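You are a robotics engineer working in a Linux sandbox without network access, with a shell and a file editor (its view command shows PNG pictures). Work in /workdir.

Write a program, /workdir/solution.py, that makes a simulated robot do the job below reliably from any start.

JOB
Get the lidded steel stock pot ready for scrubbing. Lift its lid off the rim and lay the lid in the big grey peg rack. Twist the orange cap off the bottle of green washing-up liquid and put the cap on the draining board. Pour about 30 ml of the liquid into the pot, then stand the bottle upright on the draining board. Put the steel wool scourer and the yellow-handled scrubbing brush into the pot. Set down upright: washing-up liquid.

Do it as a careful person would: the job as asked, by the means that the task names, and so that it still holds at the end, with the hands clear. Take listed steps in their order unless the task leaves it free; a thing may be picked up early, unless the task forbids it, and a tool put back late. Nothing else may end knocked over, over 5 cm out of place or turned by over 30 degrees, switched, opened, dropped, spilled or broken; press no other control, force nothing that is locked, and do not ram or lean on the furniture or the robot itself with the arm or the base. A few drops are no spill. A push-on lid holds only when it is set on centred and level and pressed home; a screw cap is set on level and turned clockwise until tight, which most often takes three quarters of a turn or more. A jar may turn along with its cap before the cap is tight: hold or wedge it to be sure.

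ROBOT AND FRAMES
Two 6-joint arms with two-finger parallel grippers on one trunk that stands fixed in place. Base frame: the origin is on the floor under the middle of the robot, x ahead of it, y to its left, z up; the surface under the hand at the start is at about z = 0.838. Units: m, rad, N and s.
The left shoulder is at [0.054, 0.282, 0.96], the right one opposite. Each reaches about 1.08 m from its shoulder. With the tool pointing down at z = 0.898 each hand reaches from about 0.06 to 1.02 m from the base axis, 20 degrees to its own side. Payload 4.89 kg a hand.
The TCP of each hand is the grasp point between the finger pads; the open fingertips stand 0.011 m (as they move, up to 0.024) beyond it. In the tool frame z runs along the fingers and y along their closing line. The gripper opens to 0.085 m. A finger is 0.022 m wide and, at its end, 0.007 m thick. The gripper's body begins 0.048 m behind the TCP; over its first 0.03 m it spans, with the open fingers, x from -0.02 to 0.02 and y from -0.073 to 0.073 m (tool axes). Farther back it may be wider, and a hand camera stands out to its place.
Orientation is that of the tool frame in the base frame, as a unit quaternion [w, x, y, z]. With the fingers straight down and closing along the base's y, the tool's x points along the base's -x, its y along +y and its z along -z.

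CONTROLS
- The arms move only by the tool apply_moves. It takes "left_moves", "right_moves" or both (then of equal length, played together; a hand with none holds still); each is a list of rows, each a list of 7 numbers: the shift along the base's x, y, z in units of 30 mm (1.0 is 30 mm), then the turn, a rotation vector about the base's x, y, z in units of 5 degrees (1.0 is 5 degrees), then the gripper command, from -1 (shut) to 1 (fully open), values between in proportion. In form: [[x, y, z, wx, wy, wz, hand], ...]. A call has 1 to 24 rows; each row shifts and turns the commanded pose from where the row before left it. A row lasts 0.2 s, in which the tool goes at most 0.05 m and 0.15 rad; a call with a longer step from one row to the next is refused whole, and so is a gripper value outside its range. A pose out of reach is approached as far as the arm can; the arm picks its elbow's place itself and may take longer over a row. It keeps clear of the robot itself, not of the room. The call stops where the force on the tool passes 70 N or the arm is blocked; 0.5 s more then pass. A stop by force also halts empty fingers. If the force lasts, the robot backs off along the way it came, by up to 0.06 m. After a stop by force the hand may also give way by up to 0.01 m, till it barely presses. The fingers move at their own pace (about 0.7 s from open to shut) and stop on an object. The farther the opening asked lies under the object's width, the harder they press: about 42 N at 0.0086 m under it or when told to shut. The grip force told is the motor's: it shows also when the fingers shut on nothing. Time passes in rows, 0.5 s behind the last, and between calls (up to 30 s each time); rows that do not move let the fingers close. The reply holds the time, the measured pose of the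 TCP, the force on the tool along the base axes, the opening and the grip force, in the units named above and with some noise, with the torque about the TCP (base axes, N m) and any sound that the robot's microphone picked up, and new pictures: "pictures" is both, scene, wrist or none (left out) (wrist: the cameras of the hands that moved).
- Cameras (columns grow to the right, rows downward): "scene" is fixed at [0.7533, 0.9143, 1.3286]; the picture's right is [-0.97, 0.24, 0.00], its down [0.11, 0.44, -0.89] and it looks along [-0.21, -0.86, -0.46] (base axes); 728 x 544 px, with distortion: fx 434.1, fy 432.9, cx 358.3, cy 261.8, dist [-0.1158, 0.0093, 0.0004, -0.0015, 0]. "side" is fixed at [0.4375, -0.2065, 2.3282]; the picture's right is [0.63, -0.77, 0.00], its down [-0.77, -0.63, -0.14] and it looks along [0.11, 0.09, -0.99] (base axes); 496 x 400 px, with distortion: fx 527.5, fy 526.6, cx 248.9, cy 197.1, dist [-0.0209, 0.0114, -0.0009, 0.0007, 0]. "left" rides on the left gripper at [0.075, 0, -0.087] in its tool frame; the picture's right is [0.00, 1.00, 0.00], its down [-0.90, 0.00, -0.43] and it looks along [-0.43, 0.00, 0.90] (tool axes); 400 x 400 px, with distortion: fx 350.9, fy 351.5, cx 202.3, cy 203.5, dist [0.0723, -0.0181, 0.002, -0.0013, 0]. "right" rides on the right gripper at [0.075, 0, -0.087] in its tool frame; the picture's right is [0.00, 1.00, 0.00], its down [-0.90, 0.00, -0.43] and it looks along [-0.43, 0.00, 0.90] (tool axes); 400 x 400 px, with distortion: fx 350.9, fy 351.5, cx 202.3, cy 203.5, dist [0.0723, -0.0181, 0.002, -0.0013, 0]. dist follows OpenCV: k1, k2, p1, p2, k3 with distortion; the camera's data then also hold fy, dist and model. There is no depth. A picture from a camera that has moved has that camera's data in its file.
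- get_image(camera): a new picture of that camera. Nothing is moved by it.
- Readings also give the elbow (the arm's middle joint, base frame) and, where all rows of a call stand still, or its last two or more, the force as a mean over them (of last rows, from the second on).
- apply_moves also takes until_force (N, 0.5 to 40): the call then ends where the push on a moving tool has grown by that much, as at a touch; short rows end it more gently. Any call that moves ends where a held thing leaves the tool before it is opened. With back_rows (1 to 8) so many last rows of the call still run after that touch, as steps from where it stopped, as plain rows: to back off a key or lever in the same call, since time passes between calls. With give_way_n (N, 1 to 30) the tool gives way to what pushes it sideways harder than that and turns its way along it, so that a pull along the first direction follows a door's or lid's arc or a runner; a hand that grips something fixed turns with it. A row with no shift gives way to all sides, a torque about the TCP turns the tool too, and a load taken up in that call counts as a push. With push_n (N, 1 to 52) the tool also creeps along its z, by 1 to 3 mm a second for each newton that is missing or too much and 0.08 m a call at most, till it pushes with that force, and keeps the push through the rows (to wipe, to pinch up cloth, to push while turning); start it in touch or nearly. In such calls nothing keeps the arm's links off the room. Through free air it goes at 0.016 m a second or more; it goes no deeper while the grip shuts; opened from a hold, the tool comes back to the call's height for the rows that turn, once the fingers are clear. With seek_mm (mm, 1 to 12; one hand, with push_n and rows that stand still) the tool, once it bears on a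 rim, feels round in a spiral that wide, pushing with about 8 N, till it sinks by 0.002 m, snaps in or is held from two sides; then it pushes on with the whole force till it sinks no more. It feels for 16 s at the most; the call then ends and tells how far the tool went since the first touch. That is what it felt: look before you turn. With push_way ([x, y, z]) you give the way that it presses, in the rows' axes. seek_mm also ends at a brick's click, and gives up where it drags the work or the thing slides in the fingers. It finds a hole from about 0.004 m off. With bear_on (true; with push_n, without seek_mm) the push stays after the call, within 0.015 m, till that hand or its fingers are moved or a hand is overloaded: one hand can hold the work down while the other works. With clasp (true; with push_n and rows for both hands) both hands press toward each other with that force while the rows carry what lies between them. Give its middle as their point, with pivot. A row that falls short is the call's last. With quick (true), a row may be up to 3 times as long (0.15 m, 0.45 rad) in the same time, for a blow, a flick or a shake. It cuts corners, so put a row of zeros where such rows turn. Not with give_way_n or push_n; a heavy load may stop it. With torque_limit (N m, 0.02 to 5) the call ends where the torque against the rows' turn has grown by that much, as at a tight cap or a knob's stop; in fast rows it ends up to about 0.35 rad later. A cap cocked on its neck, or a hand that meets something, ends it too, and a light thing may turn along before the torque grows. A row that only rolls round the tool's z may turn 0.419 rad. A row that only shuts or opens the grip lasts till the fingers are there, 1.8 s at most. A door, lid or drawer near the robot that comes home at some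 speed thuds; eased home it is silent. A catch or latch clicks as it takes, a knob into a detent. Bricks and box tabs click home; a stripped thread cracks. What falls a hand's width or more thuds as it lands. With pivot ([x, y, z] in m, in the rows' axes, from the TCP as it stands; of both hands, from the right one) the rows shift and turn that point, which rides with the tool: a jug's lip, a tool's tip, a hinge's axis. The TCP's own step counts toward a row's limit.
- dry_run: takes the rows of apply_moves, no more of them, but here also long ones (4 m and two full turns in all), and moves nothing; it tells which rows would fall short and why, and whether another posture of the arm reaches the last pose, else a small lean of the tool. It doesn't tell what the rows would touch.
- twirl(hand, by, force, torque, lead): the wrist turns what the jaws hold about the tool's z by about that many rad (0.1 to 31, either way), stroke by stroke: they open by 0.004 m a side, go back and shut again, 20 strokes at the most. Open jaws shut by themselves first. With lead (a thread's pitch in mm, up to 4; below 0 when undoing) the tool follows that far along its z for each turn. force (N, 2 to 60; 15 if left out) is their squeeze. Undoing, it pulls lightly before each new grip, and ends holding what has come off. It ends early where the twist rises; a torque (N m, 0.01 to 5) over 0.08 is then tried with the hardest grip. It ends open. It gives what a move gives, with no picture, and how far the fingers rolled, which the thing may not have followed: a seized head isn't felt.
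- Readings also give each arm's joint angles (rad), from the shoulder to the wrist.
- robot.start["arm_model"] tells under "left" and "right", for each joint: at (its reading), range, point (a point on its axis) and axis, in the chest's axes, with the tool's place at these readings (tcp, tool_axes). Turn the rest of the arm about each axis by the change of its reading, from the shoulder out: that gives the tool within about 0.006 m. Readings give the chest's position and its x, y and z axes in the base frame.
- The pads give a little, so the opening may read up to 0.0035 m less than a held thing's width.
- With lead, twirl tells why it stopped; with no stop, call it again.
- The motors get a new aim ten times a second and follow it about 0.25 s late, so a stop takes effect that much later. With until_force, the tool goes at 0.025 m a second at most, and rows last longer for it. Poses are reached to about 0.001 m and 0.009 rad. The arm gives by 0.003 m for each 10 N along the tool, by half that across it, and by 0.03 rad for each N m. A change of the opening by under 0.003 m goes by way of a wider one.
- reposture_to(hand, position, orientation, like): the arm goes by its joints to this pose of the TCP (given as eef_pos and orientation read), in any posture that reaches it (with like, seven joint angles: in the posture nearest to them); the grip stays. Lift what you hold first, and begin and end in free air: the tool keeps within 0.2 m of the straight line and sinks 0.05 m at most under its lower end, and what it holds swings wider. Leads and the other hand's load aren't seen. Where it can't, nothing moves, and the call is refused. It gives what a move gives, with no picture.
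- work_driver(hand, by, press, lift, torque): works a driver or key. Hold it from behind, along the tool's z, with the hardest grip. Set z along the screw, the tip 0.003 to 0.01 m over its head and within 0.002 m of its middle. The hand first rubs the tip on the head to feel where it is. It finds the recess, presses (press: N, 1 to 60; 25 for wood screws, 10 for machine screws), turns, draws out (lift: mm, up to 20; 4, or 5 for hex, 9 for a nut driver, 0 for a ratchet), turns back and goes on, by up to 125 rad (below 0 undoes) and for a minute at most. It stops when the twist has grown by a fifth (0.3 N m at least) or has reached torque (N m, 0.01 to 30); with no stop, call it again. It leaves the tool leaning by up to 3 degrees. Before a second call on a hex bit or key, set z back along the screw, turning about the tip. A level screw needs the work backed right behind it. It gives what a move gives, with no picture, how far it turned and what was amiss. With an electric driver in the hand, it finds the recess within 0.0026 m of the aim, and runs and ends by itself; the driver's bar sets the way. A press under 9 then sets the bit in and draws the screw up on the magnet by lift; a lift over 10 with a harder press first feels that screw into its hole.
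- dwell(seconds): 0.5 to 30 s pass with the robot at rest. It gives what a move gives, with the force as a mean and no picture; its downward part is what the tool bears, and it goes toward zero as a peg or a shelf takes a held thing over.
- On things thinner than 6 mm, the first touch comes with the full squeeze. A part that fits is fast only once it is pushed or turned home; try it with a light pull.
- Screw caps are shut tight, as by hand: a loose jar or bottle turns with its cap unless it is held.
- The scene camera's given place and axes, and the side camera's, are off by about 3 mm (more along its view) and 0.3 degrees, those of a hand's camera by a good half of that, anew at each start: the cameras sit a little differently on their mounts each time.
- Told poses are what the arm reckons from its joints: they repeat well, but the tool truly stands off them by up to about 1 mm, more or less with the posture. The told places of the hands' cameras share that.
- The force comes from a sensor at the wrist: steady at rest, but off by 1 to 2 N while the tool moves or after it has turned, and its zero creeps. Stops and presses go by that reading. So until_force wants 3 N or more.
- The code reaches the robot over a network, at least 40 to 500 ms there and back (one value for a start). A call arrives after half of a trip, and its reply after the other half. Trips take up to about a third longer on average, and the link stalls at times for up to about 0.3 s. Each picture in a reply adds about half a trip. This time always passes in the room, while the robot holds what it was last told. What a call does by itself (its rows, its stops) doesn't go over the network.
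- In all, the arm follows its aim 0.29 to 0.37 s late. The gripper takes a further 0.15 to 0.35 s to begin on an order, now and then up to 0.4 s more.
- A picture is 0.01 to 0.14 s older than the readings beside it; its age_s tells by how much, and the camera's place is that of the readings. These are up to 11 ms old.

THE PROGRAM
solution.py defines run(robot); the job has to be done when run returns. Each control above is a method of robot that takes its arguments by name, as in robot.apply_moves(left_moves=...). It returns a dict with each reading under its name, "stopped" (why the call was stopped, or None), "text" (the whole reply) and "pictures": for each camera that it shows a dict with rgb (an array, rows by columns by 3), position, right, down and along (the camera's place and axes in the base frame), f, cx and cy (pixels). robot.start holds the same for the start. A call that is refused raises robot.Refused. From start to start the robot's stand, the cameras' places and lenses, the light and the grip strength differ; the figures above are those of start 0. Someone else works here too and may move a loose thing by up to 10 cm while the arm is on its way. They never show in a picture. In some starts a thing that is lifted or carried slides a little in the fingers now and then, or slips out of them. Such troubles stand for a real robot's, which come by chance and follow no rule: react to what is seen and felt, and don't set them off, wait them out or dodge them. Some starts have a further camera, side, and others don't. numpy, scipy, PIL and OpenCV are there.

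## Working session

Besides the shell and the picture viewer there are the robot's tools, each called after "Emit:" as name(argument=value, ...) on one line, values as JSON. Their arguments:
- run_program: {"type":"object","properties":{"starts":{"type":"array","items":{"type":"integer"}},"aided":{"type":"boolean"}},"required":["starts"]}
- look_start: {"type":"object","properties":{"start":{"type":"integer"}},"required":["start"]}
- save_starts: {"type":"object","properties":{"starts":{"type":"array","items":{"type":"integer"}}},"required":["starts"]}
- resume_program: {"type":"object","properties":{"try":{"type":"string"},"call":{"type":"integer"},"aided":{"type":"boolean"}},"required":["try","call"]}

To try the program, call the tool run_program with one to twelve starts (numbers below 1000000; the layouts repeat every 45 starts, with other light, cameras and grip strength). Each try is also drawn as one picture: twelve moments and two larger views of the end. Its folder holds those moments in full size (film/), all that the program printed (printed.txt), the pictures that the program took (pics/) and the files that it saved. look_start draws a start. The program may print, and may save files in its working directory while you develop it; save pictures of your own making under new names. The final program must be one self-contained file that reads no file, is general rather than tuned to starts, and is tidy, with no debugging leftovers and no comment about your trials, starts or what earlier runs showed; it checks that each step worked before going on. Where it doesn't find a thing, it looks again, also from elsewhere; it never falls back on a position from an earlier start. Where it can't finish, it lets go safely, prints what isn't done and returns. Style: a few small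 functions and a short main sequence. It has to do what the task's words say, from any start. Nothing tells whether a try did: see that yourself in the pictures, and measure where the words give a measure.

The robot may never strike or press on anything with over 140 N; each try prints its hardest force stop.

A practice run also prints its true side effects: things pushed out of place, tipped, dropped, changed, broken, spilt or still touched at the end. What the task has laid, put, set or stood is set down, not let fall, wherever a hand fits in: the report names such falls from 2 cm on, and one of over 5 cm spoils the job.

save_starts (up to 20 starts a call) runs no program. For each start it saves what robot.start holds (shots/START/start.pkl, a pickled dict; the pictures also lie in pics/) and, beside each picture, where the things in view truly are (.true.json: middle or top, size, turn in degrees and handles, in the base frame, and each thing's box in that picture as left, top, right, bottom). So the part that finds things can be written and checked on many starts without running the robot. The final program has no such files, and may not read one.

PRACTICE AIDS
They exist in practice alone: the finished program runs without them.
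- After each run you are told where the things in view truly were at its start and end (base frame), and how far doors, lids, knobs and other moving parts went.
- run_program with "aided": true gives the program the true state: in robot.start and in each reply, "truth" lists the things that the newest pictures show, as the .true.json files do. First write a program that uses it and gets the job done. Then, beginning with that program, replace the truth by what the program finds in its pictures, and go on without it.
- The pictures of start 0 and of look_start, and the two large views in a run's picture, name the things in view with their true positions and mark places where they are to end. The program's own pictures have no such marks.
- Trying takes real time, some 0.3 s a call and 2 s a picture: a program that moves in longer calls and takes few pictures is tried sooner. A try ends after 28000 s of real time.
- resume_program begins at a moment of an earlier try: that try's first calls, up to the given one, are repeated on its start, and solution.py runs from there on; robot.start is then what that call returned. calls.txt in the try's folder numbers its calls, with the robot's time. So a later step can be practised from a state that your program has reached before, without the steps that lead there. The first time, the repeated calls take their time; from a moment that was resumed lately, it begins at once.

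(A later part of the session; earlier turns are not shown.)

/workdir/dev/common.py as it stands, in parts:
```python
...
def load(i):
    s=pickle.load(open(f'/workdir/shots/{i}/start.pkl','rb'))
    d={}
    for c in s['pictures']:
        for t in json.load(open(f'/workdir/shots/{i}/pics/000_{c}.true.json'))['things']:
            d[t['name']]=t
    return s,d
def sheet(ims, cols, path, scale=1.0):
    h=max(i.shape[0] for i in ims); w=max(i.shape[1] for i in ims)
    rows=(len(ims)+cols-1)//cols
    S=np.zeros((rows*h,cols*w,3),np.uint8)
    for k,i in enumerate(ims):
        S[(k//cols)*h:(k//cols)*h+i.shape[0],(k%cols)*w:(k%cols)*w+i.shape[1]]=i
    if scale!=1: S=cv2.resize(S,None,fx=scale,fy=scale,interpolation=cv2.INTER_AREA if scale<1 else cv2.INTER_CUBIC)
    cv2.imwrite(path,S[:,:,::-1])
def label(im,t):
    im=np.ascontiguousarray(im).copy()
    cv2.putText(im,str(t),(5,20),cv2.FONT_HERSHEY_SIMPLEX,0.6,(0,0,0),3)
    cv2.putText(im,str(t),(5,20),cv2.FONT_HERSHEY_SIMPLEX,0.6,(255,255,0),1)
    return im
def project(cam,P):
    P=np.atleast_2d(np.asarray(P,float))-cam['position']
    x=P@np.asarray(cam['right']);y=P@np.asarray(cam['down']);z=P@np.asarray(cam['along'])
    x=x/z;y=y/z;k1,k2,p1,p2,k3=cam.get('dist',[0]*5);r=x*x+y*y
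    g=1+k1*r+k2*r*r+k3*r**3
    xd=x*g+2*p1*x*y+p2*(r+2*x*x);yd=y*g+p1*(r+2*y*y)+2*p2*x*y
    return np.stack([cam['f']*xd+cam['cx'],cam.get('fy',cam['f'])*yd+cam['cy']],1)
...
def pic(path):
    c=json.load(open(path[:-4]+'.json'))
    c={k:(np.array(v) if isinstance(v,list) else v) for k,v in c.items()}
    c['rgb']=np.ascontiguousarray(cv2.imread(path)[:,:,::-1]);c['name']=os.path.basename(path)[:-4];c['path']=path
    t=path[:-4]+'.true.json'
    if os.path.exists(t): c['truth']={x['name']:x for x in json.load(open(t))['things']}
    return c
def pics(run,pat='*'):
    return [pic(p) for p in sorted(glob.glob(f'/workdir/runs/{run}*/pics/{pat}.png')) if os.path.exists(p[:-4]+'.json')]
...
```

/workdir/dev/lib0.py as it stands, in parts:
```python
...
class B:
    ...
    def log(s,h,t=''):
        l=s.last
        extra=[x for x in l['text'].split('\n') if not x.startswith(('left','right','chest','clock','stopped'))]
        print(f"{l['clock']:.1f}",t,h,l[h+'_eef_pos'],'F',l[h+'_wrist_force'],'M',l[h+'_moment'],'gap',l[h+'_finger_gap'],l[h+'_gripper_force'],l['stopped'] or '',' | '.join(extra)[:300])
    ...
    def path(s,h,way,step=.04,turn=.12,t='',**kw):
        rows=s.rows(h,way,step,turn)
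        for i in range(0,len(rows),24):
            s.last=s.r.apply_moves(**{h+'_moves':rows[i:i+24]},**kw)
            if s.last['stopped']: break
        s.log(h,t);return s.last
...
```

View /workdir/view/a.png

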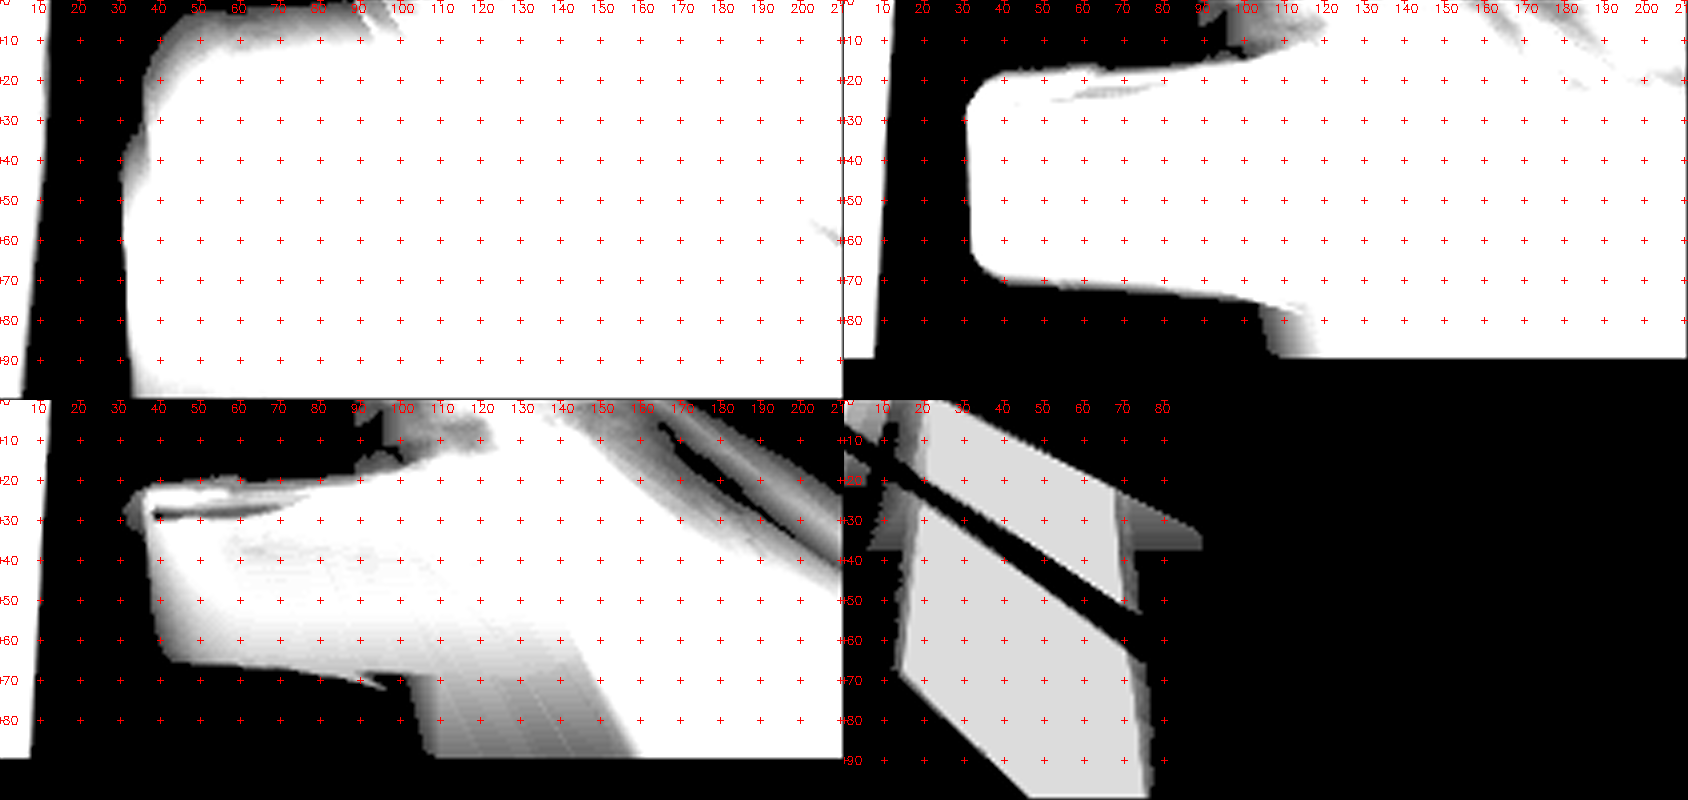

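```bash
cd /workdir/dev; cat > p1_geometry.py <<'EOF'
"""Get the stock pot ready for scrubbing: lid off, a dose of liquid in, scourer and brush in."""
from collections import namedtuple

import cv2
import numpy as np
from scipy import ndimage, optimize
from scipy.spatial.transform import Rotation


# ---------------------------------------------------------------- geometry

class Pose(namedtuple("Pose", "at axes")):
    """A frame: its origin, and its axes as the columns of a matrix."""

    def __new__(cls, at=(0, 0, 0), axes=np.eye(3)):
        return super().__new__(cls, np.array(at, float), axes)

    def __matmul__(self, other):
        return Pose(self.place(other.at), self.axes @ other.axes)

    def __add__(self, shift):
        return Pose(self.at + shift, self.axes)

    def place(self, points):
        return np.asarray(points) @ self.axes.T + self.at

    def inverse(self):
        return Pose(-self.at @ self.axes, self.axes.T)

    def back(self, distance):
        return self + -distance * self.axes[:, 2]

    def at_height(self, z):
        return Pose([*self.at[:2], z], self.axes)

    @property
    def yaw(self):
        return np.degrees(np.arctan2(self.axes[1, 0], self.axes[0, 0]))

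    @property
    def tilt(self):
        return np.degrees(np.arccos(np.clip(self.axes[2, 2], -1, 1)))


def turn(axis, degrees):
    return Rotation.from_euler(axis, degrees, degrees=True).as_matrix()


def apart(a, b):
    """The level distance between two poses."""
    return np.linalg.norm(a.at[:2] - b.at[:2])


def oval(half_x, half_y, z=0.0, count=24):
    angles = np.linspace(0, 2 * np.pi, count, endpoint=False)
    return np.stack([half_x * np.cos(angles), half_y * np.sin(angles), np.full(count, z)], 1)


def circle_edge(radius, z=0.0, bright_side=1):
    """Points of an edge and their normals, which point from its bright side to its dark side."""
    return np.array([oval(radius, radius, z, 72), bright_side * oval(1, 1, 0, 72)])


def square_edge(half, corner, bright_side=1):
    side = np.array([[half, t, 0] for t in np.linspace(corner - half, half - corner, 24)])
    edge = np.array([side, np.tile([bright_side, 0, 0], (len(side), 1))])
    return np.hstack([edge @ turn("z", degrees) for degrees in (0, 90, 180, 270)])
EOF
cat > p2_pictures.py <<'EOF'


# ---------------------------------------------------------------- pictures

class View:
    """One picture with its camera; what the given finger boxes cover counts as unseen."""

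    def __init__(self, camera, fingers=()):
        self.pose = Pose(camera["position"], np.array([camera[k] for k in ("right", "down", "along")]).T)
        self.focal = np.array([camera["f"], camera.get("fy", camera["f"])])
        self.centre = np.array([camera["cx"], camera["cy"]])
        self.lens = np.array(camera.get("dist", np.zeros(5)), float)
        self.rgb = white_balanced(camera["rgb"])
        self.shade = np.log(cv2.GaussianBlur(self.rgb.mean(2), (0, 0), 0.8) + 0.06)
        self.seen = ~self.silhouette(fingers)

    def pixels(self, points):
        local = self.pose.inverse().place(points)
        x, y = np.moveaxis(np.clip(local[..., :2] / np.maximum(local[..., 2:], 1e-3), -1.5, 1.5), -1, 0)
        k1, k2, p1, p2, k3 = self.lens
        r2 = x * x + y * y
        gain = 1 + r2 * (k1 + r2 * (k2 + r2 * k3)) + 2 * p1 * y + 2 * p2 * x
        return np.stack([x * gain + p2 * r2, y * gain + p1 * r2], -1) * self.focal + self.centre

    def on_level(self, pixels, z):
        """Where the rays through these pixels meet the level z."""
        bent = (np.reshape(pixels, (-1, 1, 2)) - self.centre) / self.focal
        flat = cv2.undistortPoints(bent, np.eye(3), self.lens)[:, 0]
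        rays = np.c_[flat, np.ones(len(flat))] @ self.pose.axes.T
        return self.pose.at + rays * (z - self.pose.at[2]) / rays[:, 2:]

    def sample(self, image, points):
        """The image's values at these points in space; NaN where they are unseen."""
        where = np.moveaxis(self.pixels(points)[..., ::-1], -1, 0)
        return ndimage.map_coordinates(np.where(self.seen, image, np.nan), where, order=1, cval=np.nan)

    def silhouette(self, parts):
        """The pixels covered by convex parts, each given by its points."""
        canvas = np.zeros(self.rgb.shape[:2], np.uint8)
        for part in parts:
            hull = cv2.convexHull(np.round(self.pixels(part) * 16).astype(np.int32))
            cv2.fillConvexPoly(canvas, hull, 1, shift=4)
        return canvas > 0

    def coloured(self, colour):
        hue, saturation, value = cv2.split(cv2.cvtColor(cv2.GaussianBlur(self.rgb, (0, 0), 1), cv2.COLOR_RGB2HSV))
        return ((hue - colour.hue + 180) % 360 - 180) ** 2 < colour.spread ** 2 \
            * (saturation > colour.saturation) * (value > colour.value) * self.seen


def white_balanced(rgb):
    """The picture scaled to 0..1 so that the steel and tiles in it come out grey."""
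    rgb = np.asarray(rgb, np.float32) / 255
    high, low = rgb.max(2), rgb.min(2)
    pale = rgb[(low > 0.8 * high) & (high > 0.25) & (high < 0.95)]
    return rgb / np.median(pale / pale.mean(1, keepdims=True), axis=0) if len(pale) > 2000 else rgb


def refine(score, pose, steps):
    """The best-scoring pose near this one. Steps are x, y, z in m and turns in degrees; 0 holds one fixed."""
    moves = np.diag(steps)[np.flatnonzero(steps)]

    def moved(amounts):
        change = amounts @ moves
        return Pose(pose.at + change[:3], turn("xyz", change[3:]) @ pose.axes)

    simplex = np.vstack([np.zeros(len(moves)), np.eye(len(moves))])
    best = optimize.minimize(lambda amounts: -score(moved(amounts)), simplex[0], method="Nelder-Mead",
                             options={"initial_simplex": simplex, "xatol": 0.03, "fatol": 1e-3, "maxfev": 400})
    return moved(best.x), -best.fun


def edge_match(views, edge, pose, band, shifts=np.zeros((1, 3))):
    """How well, from -1 to 1, the views show this edge at the pose moved by each of the shifts."""
    points, normals = edge
    bright, dark = (pose.place(points + side * band * normals) + shifts[:, None] for side in (-1, 1))
    steps = np.hstack([view.sample(view.shade, bright) - view.sample(view.shade, dark) for view in views])
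    return np.nansum(np.tanh(steps / 0.25), 1) / np.maximum(np.isfinite(steps).sum(1), 0.5 * len(points))


def fit_edge(views, edge, guess, reach, steps):
    """Search the guess's level for an edge, then refine it. Returns its pose and its match."""
    pixel = min(np.linalg.norm(view.pose.at - guess.at) / view.focal[0] for view in views)
    ticks = np.arange(-reach, reach, 2.5 * pixel)
    shifts = np.array([[x, y, 0] for x in ticks for y in ticks])
    pose = guess + shifts[np.argmax(edge_match(views, edge, guess, 2.5 * pixel, shifts))]
    for band in (2.5 * pixel, 1.2 * pixel):
        pose, match = refine(lambda p: edge_match(views, edge, p, band)[0], pose, steps)
    return pose, match


def fit_shape(view, mask, parts, guess, steps):
    """Move a shape until its silhouette covers the mask best. Returns its pose and the overlap."""
    def overlap(pose):
        shape = view.silhouette([pose.place(part) for part in parts]) & view.seen
        return np.count_nonzero(shape & mask) / max(np.count_nonzero(shape | mask), 1)

    return refine(overlap, refine(overlap, guess, steps)[0], np.divide(steps, 3))
EOF
cat > off.py <<'EOF'
from common import *
import time,itertools
exec(open('/workdir/dev/p1_geometry.py').read()+open('/workdir/dev/p2_pictures.py').read())
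Colour=namedtuple('Colour','hue spread saturation value')
CAM=Pose([.075,0,-.087],np.array([[0,1,0],[-.902,0,-.432],[-.432,0,.902]]).T)
def fingers(tool,gap):
    return [tool.place([[x,s*(gap/2+y),z] for x in(-.013,.013) for y,z in ((-.002,.026-gap*.15),(.012,.026-gap*.15),(.04,-.03),(-.008,-.03))]) for s in(-1,1)]
def mk(c,gap=.085,hand=True):
    v=View(c)
    if hand and c['rgb'].shape[0]==400==c['rgb'].shape[1]:
        t=v.pose@CAM.inverse();v=View(c,fingers(t,gap));v.tool=t
    v.name=c.get('name','');return v
def draw(v,edges=(),masks=(),t=''):
    im=(np.clip(v.rgb,0,1)*255).astype(np.uint8);im[~v.seen]=im[~v.seen]//2+np.array([0,0,60],np.uint8)
    for m,col in zip(masks,[(255,0,255),(0,255,255),(255,0,0)]):
        cs,_=cv2.findContours(m.astype(np.uint8),cv2.RETR_LIST,cv2.CHAIN_APPROX_NONE);cv2.drawContours(im,cs,-1,col,1)
    for e in edges:
        for u in v.pixels(e): cv2.circle(im,tuple(int(x) for x in np.round(u)),1,(255,0,0),-1)
    return label(im,t or v.name)
DY=[0,.1,.05]
def P(run,n): return pic(glob.glob(f'/workdir/runs/{run}/pics/{n}*.png')[0])
EOF
cat > t1.py <<'EOF'
from off import *
YELLOW=Colour(50,14,.4,.15)
def brush(q):
    tail,nose,sh,hw,b0,b1,a0,a1,bw,bh,lw,ch=q
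    out=[(tail,hw-.008),(tail+.008,hw),(sh,hw+.001),((sh+nose)/2+.005,hw*.65),(nose,.004)]
    base=np.array([[x,s*y,z] for x,y in out for s in(-1,1) for z in(b0,b1)])
    def ring(x,z,a): return oval(bh if abs(a)==90 else lw,bw,0,10)@turn('y',a).T+[x,0,z]
    rs=[ring(a0,b1,0),ring(a0+.002,-ch,15),ring(a0+ch*.45,-ch*.25,50),ring(a0+ch*1.3,0,90),ring(a1-ch*1.3,0,90),ring(a1-ch*.45,-ch*.25,-50),ring(a1-.002,-ch,-15),ring(a1,b1,0)]
    return [base]+[np.vstack(p) for p in zip(rs,rs[1:])]
V=[]
for s in (1,2,4,6):
  for n,g in (('094',.085),('098',.045),('100',.045)):
    n=f"{int(n)-0:03d}"
    c=[p for p in pics(f'010_start{s}','*right') if abs(int(p['name'][:3])-int(n))<=1][0]
    V.append((mk(c,g),Pose([.76,-.407+DY[s%3],1.0],turn('z',-90))))
for n in ('007','009'): V.append((mk(P('002_start0',n)),Pose([.76,-.407,1.0],turn('z',-90))))
for n,g in (('224',.085),('228',.06),('221',.045)): V.append((mk(P('008_start0',n),g),Pose([.5214,.0414,.915],turn('z',-110))))
Ms=[v.coloured(YELLOW) for v,_ in V]
q0=np.array([-.07,.088,.045,.028,-.049,-.037,-.052,.053,.0135,.009,.009,.015])
def sc(q):
    b=brush(q);t=0
    for (v,p),m in zip(V,Ms):
        s=v.silhouette([p.place(x) for x in b])&v.seen;t+=(s&m).sum()/(s|m).sum()
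    return -t/len(V)
print(sc(q0))
r=optimize.minimize(sc,q0,method='Nelder-Mead',options=dict(initial_simplex=np.vstack([q0,q0+.003*np.eye(len(q0))]),maxfev=900))
print(r.fun,r.x)
sheet([draw(v,masks=[m,v.silhouette([p.place(x) for x in brush(r.x)])]) for (v,p),m in list(zip(V,Ms))[5:]],4,'../view/a.png')
EOF
python3 t1.py
```

```text
Traceback (most recent call last):
  File "/workdir/dev/t1.py", line 14, in <module>
    c=[p for p in pics(f'010_start{s}','*right') if abs(int(p['name'][:3])-int(n))<=1][0]
      ~~~~~~~~~~~~~~~~~~~~~~~~~~~~~~~~~~~~~~~~~~~~~~~~~~~~~~~~~~~~~~~~~~~~~~~~~~~~~~~~^^^
IndexError: list index out of range
```

View /workdir/view/a.png

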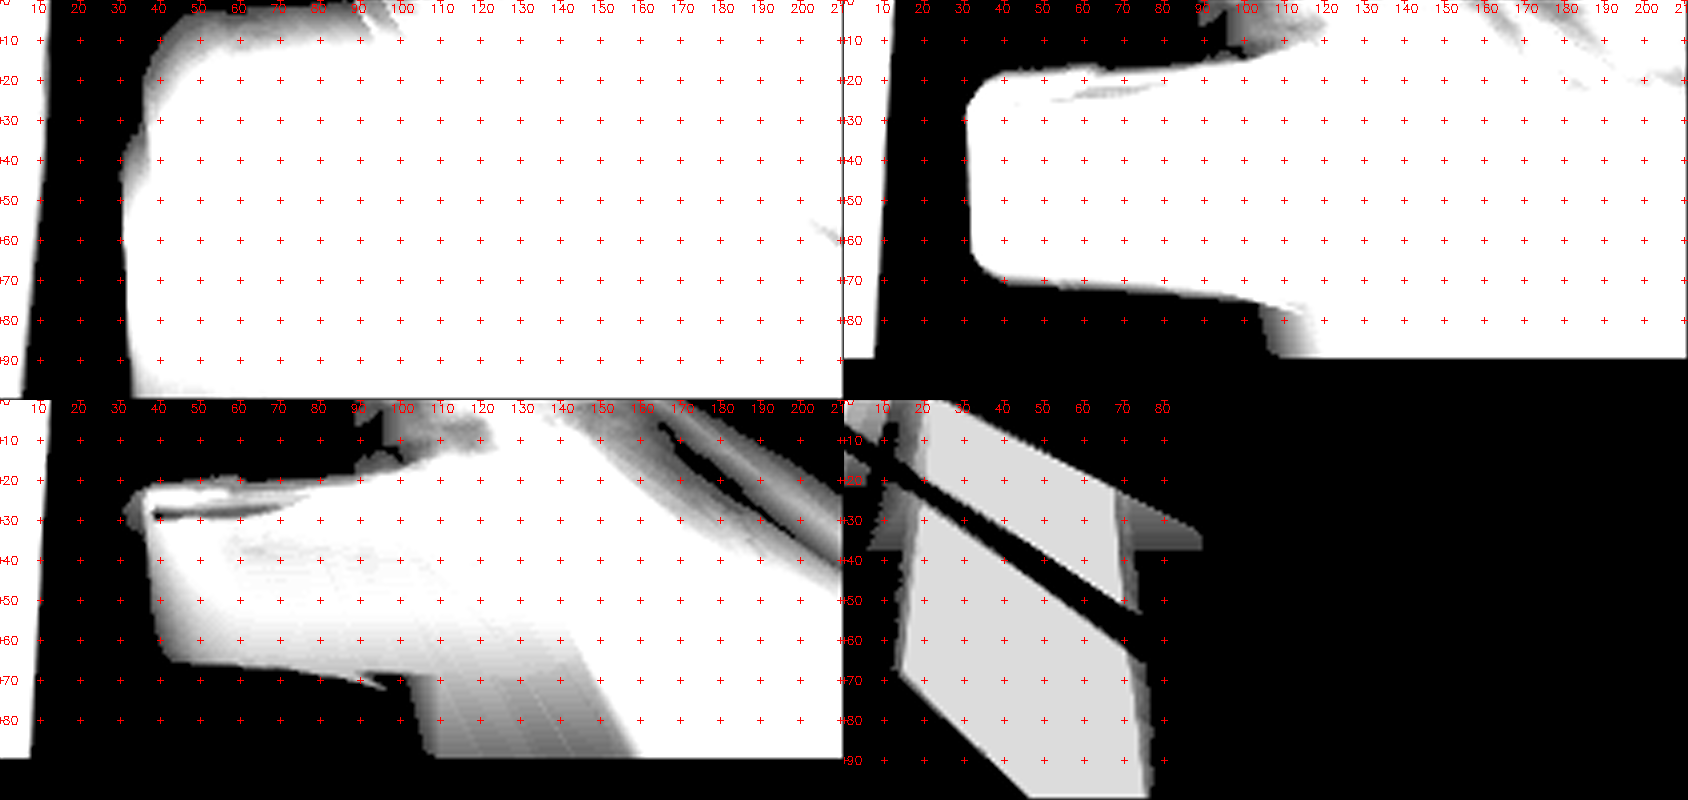

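```bash
cd /workdir/dev; cat >> off.py <<'EOF'
def Q(s,n,run='010',ref=1):
    """picture of start s that corresponds (by order) to picture n of the reference start"""
    f=lambda k:[p for p in sorted(glob.glob(f'/workdir/runs/{run}_start{k}/pics/*.png')) if '/000_' not in p]
    i=[os.path.basename(p)[:3] for p in f(ref)].index(n);c=pic(f(s)[i]);c['name']=f'{s}/{n}';return c
EOF
python3 - <<'EOF'
s=open('t1.py').read()
a=s.index('    n=f"');b=s.index('    V.append((mk(c,g)')
s=s[:a]+'    c=Q(s,n)\n'+s[b:]
open('t1.py','w').write(s)
EOF
python3 t1.py
```

```text
-0.8474840535851643
-0.9048070633820735 [-0.0708  0.0915  0.0558  0.0257 -0.0478 -0.0397 -0.0567  0.0581  0.012   0.0103  0.0093  0.0114]
```

View /workdir/view/a.png

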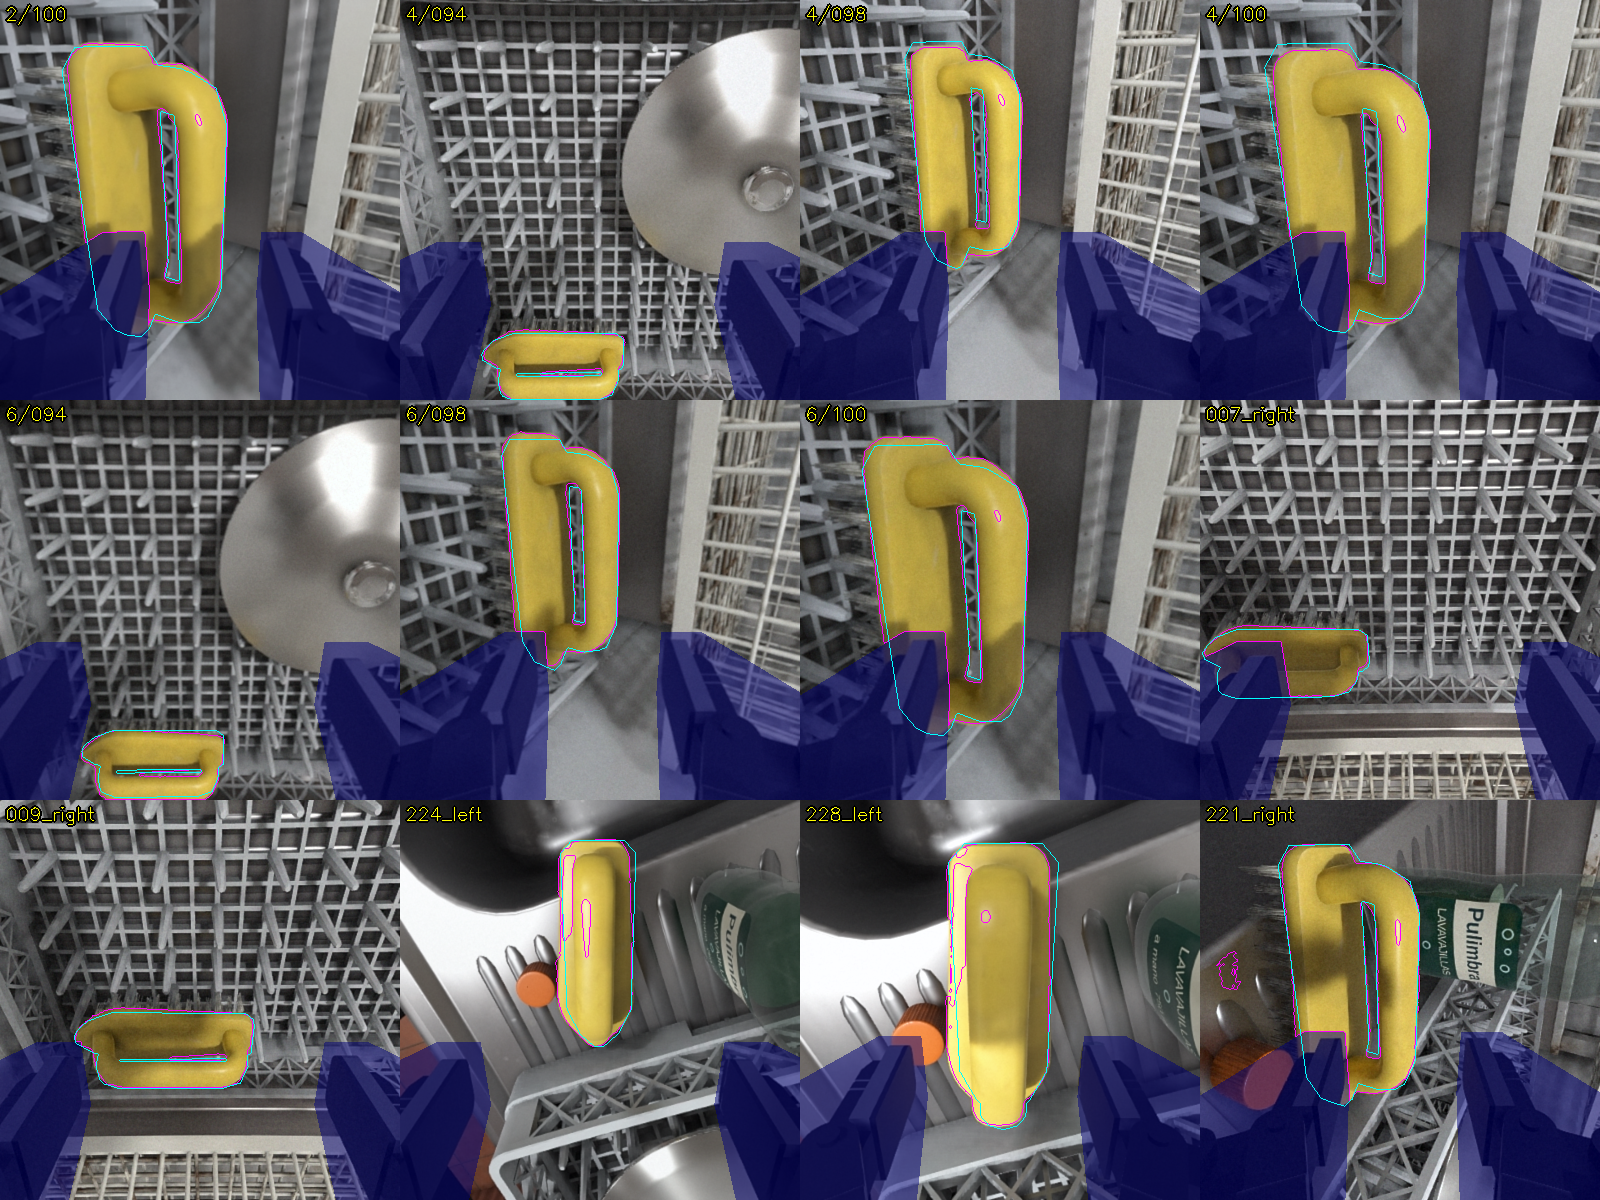

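```bash
cd /workdir/dev; cat > t2.py <<'EOF'
from off import *
SINK=square_edge(.256,.08,-1)
RACK=np.hstack([square_edge(.249,.03),square_edge(.240,.03,-1)])
LID=circle_edge(.1225)
ims=[]
for s in range(20):
    st,d=load(s);dy=DY[s%3];t=time.time()
    V={k:mk(c) for k,c in st['pictures'].items()}
    W=[V['left'],V['right']]
    a,ma=fit_edge(W+[V['scene']],SINK,Pose([.62,.35,.84]),.25,[.004,.004,0,0,0,1])
    b,mb=fit_edge(W,RACK,Pose([.62,-.25,.942]),.25,[.004,.004,0,0,0,1])
    c,mc=fit_edge(W[:1],LID,Pose([.62,.35,.75]),.2,[.004,.004,.01,0,0,0])
    print(s,'sink',a.at-[0,dy,0],f'{a.yaw:.1f} {ma:.2f}','rack',b.at-[0,dy,0],f'{b.yaw:.1f} {mb:.2f}','lid',c.at-[0,dy,0],f'{mc:.2f} t{time.time()-t:.1f}')
EOF
python3 t2.py
```

```text
0 sink [0.6468 0.3494 0.84  ] -0.2 0.45 rack [ 0.6173 -0.3185  0.942 ] 0.4 0.64 lid [0.6007 0.3109 0.7465] 0.58 t5.2
1 sink [0.6129 0.3374 0.84  ] 0.4 0.58 rack [ 0.6354 -0.3169  0.942 ] 0.1 0.74 lid [0.5939 0.3098 0.752 ] 0.83 t5.7
2 sink [0.6522 0.3362 0.84  ] 0.1 0.56 rack [ 0.6347 -0.3182  0.942 ] -0.0 0.78 lid [0.5923 0.3119 0.7534] 0.82 t4.5
3 sink [0.6407 0.3411 0.84  ] -0.3 0.48 rack [ 0.6343 -0.3176  0.942 ] -0.0 0.81 lid [0.596  0.3126 0.7505] 0.82 t4.7
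4 sink [0.6651 0.3639 0.84  ] -1.2 0.30 rack [ 0.6358 -0.3179  0.942 ] -0.2 0.93 lid [0.5968 0.3108 0.7498] 0.84 t4.5
5 sink [0.664 0.343 0.84 ] -0.3 0.45 rack [ 0.6364 -0.3186  0.942 ] -0.1 0.80 lid [0.5993 0.3096 0.7473] 0.67 t3.9
6 sink [0.6478 0.3498 0.84  ] -0.4 0.33 rack [ 0.6361 -0.318   0.942 ] -0.1 0.78 lid [0.6018 0.3137 0.7497] 0.76 t3.7
7 sink [0.6634 0.3346 0.84  ] 0.5 0.57 rack [ 0.6768 -0.3212  0.942 ] -0.5 0.83 lid [0.5955 0.3102 0.7508] 0.87 t3.8
8 sink [0.6579 0.3365 0.84  ] 0.0 0.59 rack [ 0.6356 -0.3181  0.942 ] -0.1 0.87 lid [0.5967 0.3094 0.7526] 0.84 t5.7
9 sink [0.6419 0.3432 0.84  ] -0.2 0.60 rack [ 0.6728 -0.3225  0.942 ] -0.5 0.71 lid [0.6012 0.317  0.7426] 0.58 t3.9
10 sink [0.6479 0.3403 0.84  ] 0.7 0.46 rack [ 0.6733 -0.3159  0.942 ] 0.4 0.79 lid [0.6012 0.3097 0.7542] 0.74 t3.4
11 sink [0.6644 0.3493 0.84  ] 0.1 0.51 rack [ 0.634  -0.3169  0.942 ] 0.0 0.77 lid [0.591  0.3105 0.7554] 0.87 t5.3
12 sink [0.6432 0.339  0.84  ] 0.1 0.63 rack [ 0.637  -0.3159  0.942 ] 0.1 0.71 lid [0.5985 0.3141 0.7486] 0.62 t4.4
13 sink [0.6631 0.3562 0.84  ] -0.8 0.36 rack [ 0.6367 -0.3178  0.942 ] 0.1 0.62 lid [0.5956 0.3121 0.7506] 0.77 t5.6
14 sink [0.6696 0.3444 0.84  ] -0.1 0.40 rack [ 0.6348 -0.3179  0.942 ] -0.1 0.74 lid [0.5965 0.3127 0.7527] 0.68 t4.2
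15 sink [0.6478 0.3375 0.84  ] 0.1 0.65 rack [ 0.638  -0.3182  0.942 ] 0.3 0.89 lid [0.5936 0.3095 0.7604] 0.84 t3.4
16 sink [0.6475 0.3389 0.84  ] -0.2 0.62 rack [ 0.6393 -0.3188  0.942 ] -0.0 0.72 lid [0.5978 0.3107 0.7547] 0.84 t5.5
17 sink [0.6138 0.3426 0.84  ] -0.1 0.50 rack [ 0.6734 -0.3205  0.942 ] -0.0 0.79 lid [0.5931 0.3073 0.749 ] 0.85 t4.2
18 sink [0.6162 0.3596 0.84  ] 0.1 0.34 rack [ 0.6691 -0.3201  0.942 ] -0.4 0.79 lid [0.5936 0.3127 0.7565] 0.84 t4.1
19 sink [0.6458 0.338  0.84  ] -0.1 0.55 rack [ 0.6318 -0.3212  0.942 ] -0.1 0.68 lid [0.5959 0.3075 0.7565] 0.81 t5.5
```

```bash
cd /workdir/dev; cat > t3.py <<'EOF'
from off import *
V=[(mk(load(s)[0]['pictures']['right']),DY[s%3]) for s in range(20)]
hs=np.arange(.226,.262,.002)
print('      ',(hs*1000).round().astype(int))
for side in range(4):
    r=[]
    for h in hs:
        e=square_edge(h,.03)[:,24*side:24*side+24]
        r.append(np.mean([edge_match([v],e,Pose([.634,-.316+dy,.942]),.0015)[0] for v,dy in V]))
    print(e[1,0].round(),(np.array(r)*100).round().astype(int))
ims=[]
RACK=np.hstack([square_edge(.249,.03),square_edge(.240,.03,-1)])
for s in (0,7,9,17):
    v,dy=V[s];ims.append(draw(v,[Pose([.634,-.316+dy,.942]).place(RACK[0])]))
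sheet(ims,4,'../view/a.png',1.1)
EOF
python3 t3.py
```

```text
       [226 228 230 232 234 236 238 240 242 244 246 248 250 252 254 256 258 260]
[1. 0. 0.] [-30 -28 -23 -16 -12  -8  -3   6  14  20  20  15  11   7   4   2   1   1]
[ 0. -1.  0.] [0 0 0 0 0 0 0 0 0 0 0 0 0 0 0 0 0 0]
[-1. -0.  0.] [ 43  53  37  17 -10 -50 -82 -79 -39  -1  36  56  37  16  -1 -12  -9  27]
[-0.  1.  0.] [-13 -15 -19 -29 -49 -75 -78 -51  -4  48  73  66  39  16   7   6   4   3]
```

View /workdir/view/a.png

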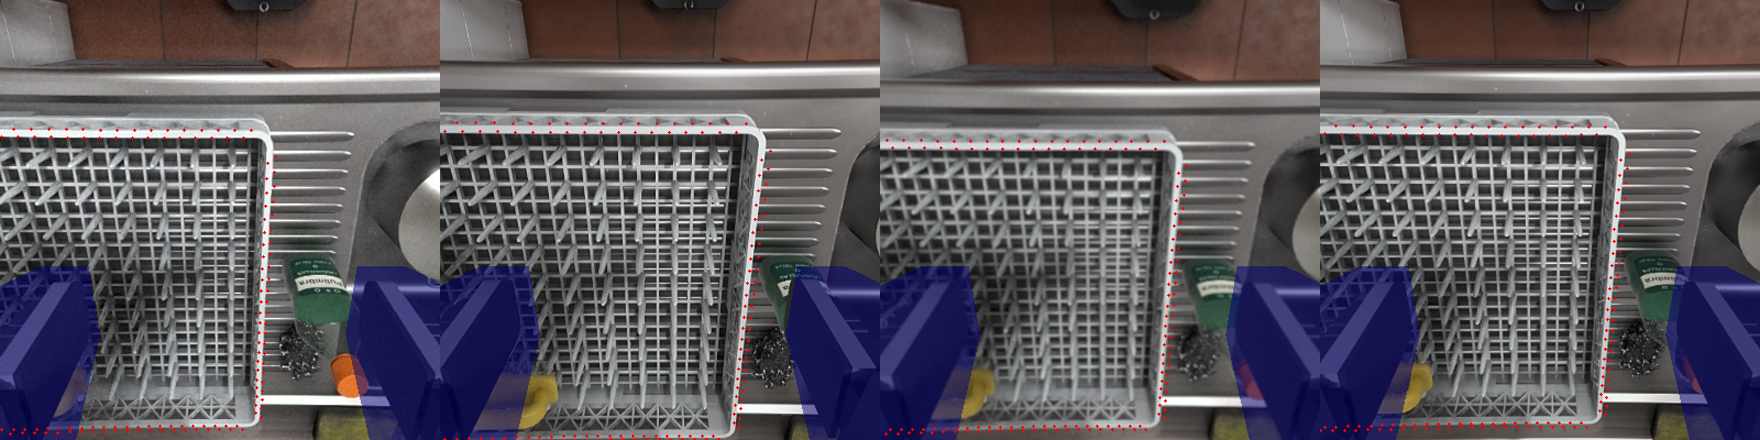

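```bash
cd /workdir/dev; cat > t2.py <<'EOF'
from off import *
RACK=np.hstack([square_edge(.247,.02),square_edge(.237,.02,-1)])
def margin(W,dy):
    g=Pose([.634,-.316+dy,.942]);t=np.arange(-.2,.2,.004);sh=np.array([[x,y,0] for x in t for y in t])
    m=edge_match(W,RACK,g,.004,sh);near=np.abs(sh).max(1)<.011
    return f'{m[near].max():.2f}/{m[~near].max():.2f}'
for s in range(20):
    st,d=load(s);dy=DY[s%3]
    V={k:mk(c) for k,c in st['pictures'].items()}
    o=[margin([V['left'],V['right']],dy),margin(list(V.values()),dy),margin([V['scene']],dy)]
    if 1<=s<=6:
        r=mk(Q(s,'002'));o+=[margin([r],dy),margin([r,V['right']],dy),margin([r]+list(V.values()),dy)]
    print(s,len(V),o)
EOF
python3 t2.py
```

```text
0 4 ['0.86/0.72', '0.58/0.40', '0.56/0.50']
1 4 ['0.81/0.71', '0.41/0.37', '0.24/0.28', '0.87/0.81', '0.85/0.77', '0.48/0.39']
2 4 ['0.88/0.84', '0.47/0.45', '0.20/0.31', '0.82/0.75', '0.89/0.85', '0.53/0.51']
3 4 ['0.85/0.78', '0.39/0.46', '0.39/0.37', '0.76/0.71', '0.88/0.88', '0.46/0.48']
4 4 ['0.92/0.85', '0.43/0.40', '0.29/0.28', '0.86/0.80', '0.94/0.87', '0.52/0.47']
5 4 ['0.82/0.73', '0.59/0.44', '0.41/0.32', '0.81/0.75', '0.94/0.87', '0.65/0.49']
6 4 ['0.83/0.72', '0.50/0.40', '0.42/0.39', '0.77/0.70', '0.88/0.81', '0.55/0.45']
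7 4 ['0.86/0.88', '0.43/0.38', '-0.02/0.33']
8 4 ['0.89/0.80', '0.53/0.34', '0.24/0.33']
9 4 ['0.83/0.75', '0.53/0.42', '0.39/0.33']
10 4 ['0.86/0.82', '0.50/0.41', '0.43/0.42']
11 4 ['0.94/0.81', '0.53/0.42', '0.40/0.35']
12 4 ['0.74/0.65', '0.36/0.48', '0.12/0.32']
13 4 ['0.66/0.62', '0.41/0.36', '0.16/0.29']
14 4 ['0.75/0.68', '0.59/0.46', '0.52/0.38']
15 4 ['0.96/0.86', '0.37/0.31', '0.48/0.52']
16 4 ['0.75/0.66', '0.53/0.37', '0.46/0.32']
17 4 ['0.86/0.84', '0.46/0.38', '0.40/0.40']
18 4 ['0.85/0.82', '0.48/0.38', '0.29/0.30']
19 4 ['0.76/0.62', '0.51/0.40', '0.43/0.43']
```

```bash
cd /workdir/dev; cat > t4.py <<'EOF'
from off import *
ims=[]
for s in (1,4):
  for n in ('011','013','092','154','178'):
    c=Q(s,n);ims.append(label(c['rgb'],c['name']))
sheet(ims,5,'../view/a.png',.9)
# radial profiles
ax=np.array([-.010,-.0045,.19]);ax/=np.linalg.norm(ax);Rt=Rotation.align_vectors([ax],[[0,0,1]])[0].as_matrix()
def prof(n,c,rs,band):
    V=[(mk(Q(s,n)),DY[s%3]) for s in range(1,7)]
    print(n,'   ',(rs*1000).round().astype(int))
    print('       ',np.array([100*np.mean([edge_match([v],circle_edge(r),Pose(np.add(c,[0,dy,0]),Rt),band)[0] for v,dy in V]) for r in rs]).round().astype(int))
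prof('011',[.5975,.3135,.742],np.arange(.112,.132,.001),.001)
prof('008',[.5975,.3135,.742],np.arange(.112,.132,.001),.001)
prof('011',[.594,.312,.796],np.arange(.010,.030,.001),.0008)
prof('013',[.594,.312,.796],np.arange(.010,.030,.001),.0008)
prof('092',[.599,.3145,.745],np.arange(.108,.130,.001),.001)
prof('092',[.609,.319,.559],np.arange(.096,.122,.001),.0015)
for s in range(1,7):
    dy=DY[s%3];D=[0,dy,0]
    V=[mk(Q(s,n)) for n in('006','008','011','013')]
    o=[fit_edge([v],circle_edge(.1225),Pose([.6,.32+dy,.75]),.03,[.003,.003,.01,0,0,0]) for v in V]
    print(s,*[f'{p.at-D} {m:.2f}' for p,m in o])
EOF
python3 t4.py
```

```text
011     [112 113 114 115 116 117 118 119 120 121 122 123 124 125 126 127 128 129 130 131 132]
        [24 24 24 23 21 19 18 16 14 17 20 21 18 14  9  4  2  4  3 -3 -6]
008     [112 113 114 115 116 117 118 119 120 121 122 123 124 125 126 127 128 129 130 131 132]
        [16 14 14 13 14 15 16 18 20 24 28 29 25 15  6  0  0  3  4  3  2]
011     [10 11 12 13 14 15 16 17 18 19 20 21 22 23 24 25 26 27 28 29]
        [-66 -77 -80 -59 -30 -19  -7  17  44  47  22 -15 -29 -26 -22 -19 -16 -14 -12 -11]
013     [10 11 12 13 14 15 16 17 18 19 20 21 22 23 24 25 26 27 28 29]
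        [-21 -20 -14 -21 -21 -19 -13   6  15  15   9 -17 -32 -21 -21 -18 -13  -8  -4  -1]
092     [108 109 110 111 112 113 114 115 116 117 118 119 120 121 122 123 124 125 126 127 128 129 130]
        [  2  -1  -4  -9 -15 -23 -31 -33 -29 -22 -12   4  19  32  40  34  22  12   6   4   2   2   3]
092     [ 96  97  98  99 100 101 102 103 104 105 106 107 108 109 110 111 112 113 114 115 116 117 118 119 120 121]
        [ 6  8  9  9 10  9  8  6  3  0 -3 -4 -1  8 20 31 38 39 31 17  4 -4 -7 -7 -6 -6]
1 [0.5973 0.3126 0.7452] 0.67 [0.6134 0.3104 0.7495] 0.26 [0.584  0.3049 0.758 ] 0.26 [0.6069 0.3233 0.7464] 0.27
2 [0.5968 0.3146 0.7458] 0.63 [0.5986 0.3156 0.7473] 0.51 [0.6037 0.3188 0.7415] 0.36 [0.6063 0.3235 0.7482] 0.27
3 [0.5987 0.3149 0.7403] 0.55 [0.5979 0.3125 0.7496] 0.36 [0.5966 0.3136 0.7497] 0.30 [0.6051 0.3287 0.749 ] 0.22
4 [0.5986 0.3131 0.7435] 0.71 [0.5969 0.3113 0.7502] 0.36 [0.598  0.3121 0.7481] 0.29 [0.6051 0.3268 0.7484] 0.23
5 [0.5996 0.3098 0.7429] 0.59 [0.595  0.3051 0.7605] 0.34 [0.5977 0.311  0.7495] 0.30 [0.6054 0.3255 0.7489] 0.24
6 [0.6047 0.3159 0.7401] 0.59 [0.6025 0.3133 0.7465] 0.38 [0.6012 0.3138 0.748 ] 0.31 [0.6089 0.328  0.7475] 0.25
```

View /workdir/view/a.png

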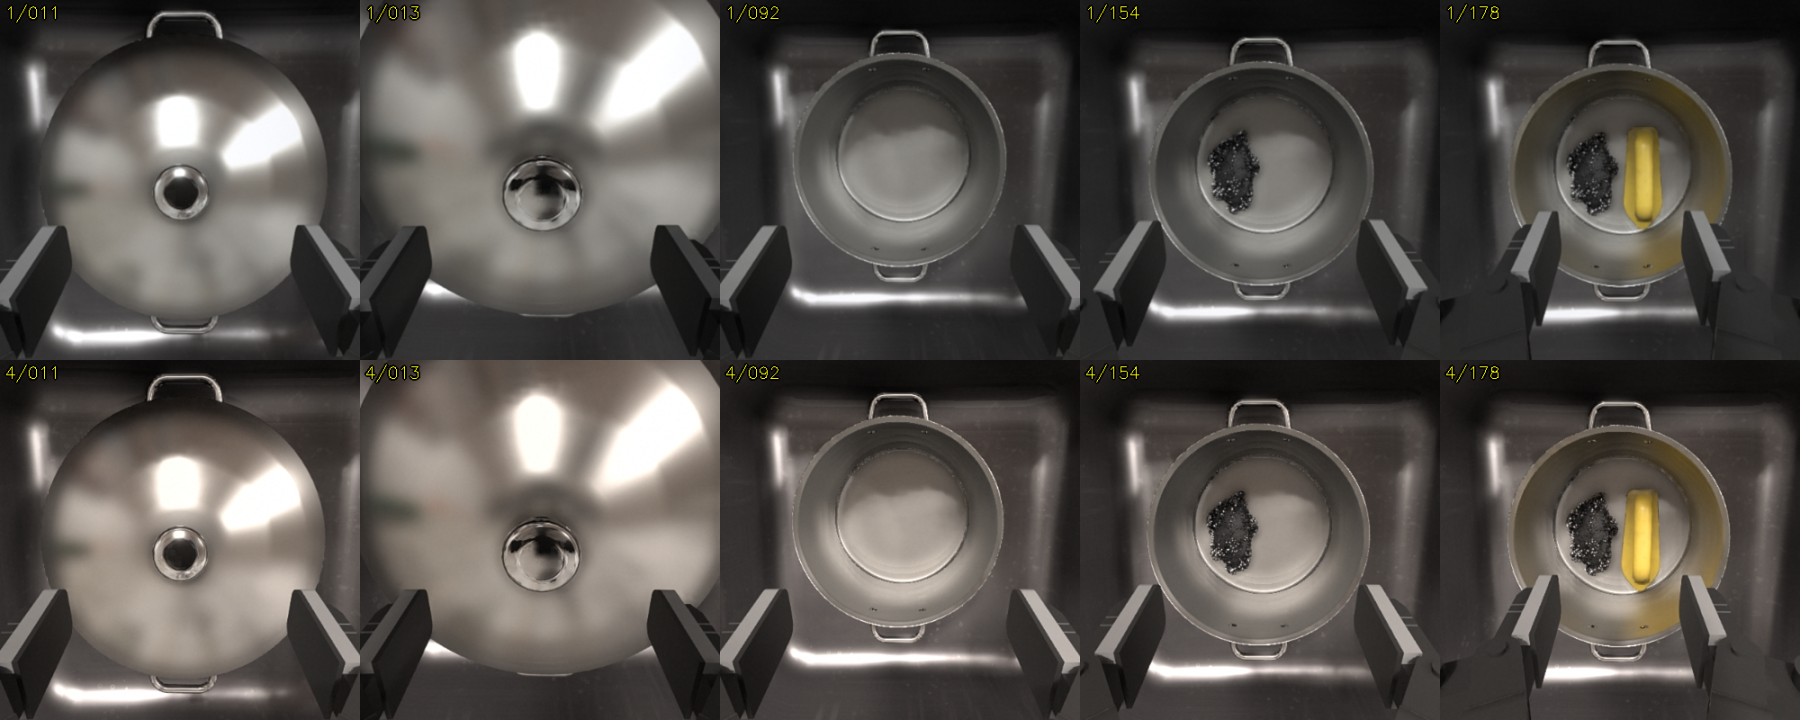

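```bash
cd /workdir/dev; python3 - <<'EOF'
s=open('p2_pictures.py').read()
s=s.replace('''        self.shade = np.log(cv2.GaussianBlur(self.rgb.mean(2), (0, 0), 0.8) + 0.06)
''','''        self.shade = np.log(blurred(self.rgb.mean(2), 0.8) + 0.06)
        self.detail = blurred(np.abs(self.shade - blurred(self.shade, 1.5)), 2)
''')
s=s.replace("cv2.GaussianBlur(self.rgb, (0, 0), 1)","blurred(self.rgb, 1)")
s=s.replace('''def white_balanced''','''def blurred(image, sigma):
    return cv2.GaussianBlur(image, (0, 0), sigma)


def white_balanced''')
open('p2_pictures.py','w').write(s)
EOF
cat > t5.py <<'EOF'
from off import *
ims=[]
def speck(v):
    return np.sqrt(np.maximum(cv2.cornerMinEigenVal(v.shade.astype(np.float32),9,3),0))
for f in (lambda v:v.detail*4000,lambda v:speck(v)*2000):
 for s in (3,6):
  for n in ('002','011','037','127','129','131','154'):
    v=mk(Q(s,n));ims.append(label(np.dstack([np.clip(f(v),0,255).astype(np.uint8)]*3),v.name))
sheet(ims,7,'../view/a.png',.6)
EOF
python3 t5.py
```

```text
(no output)
```

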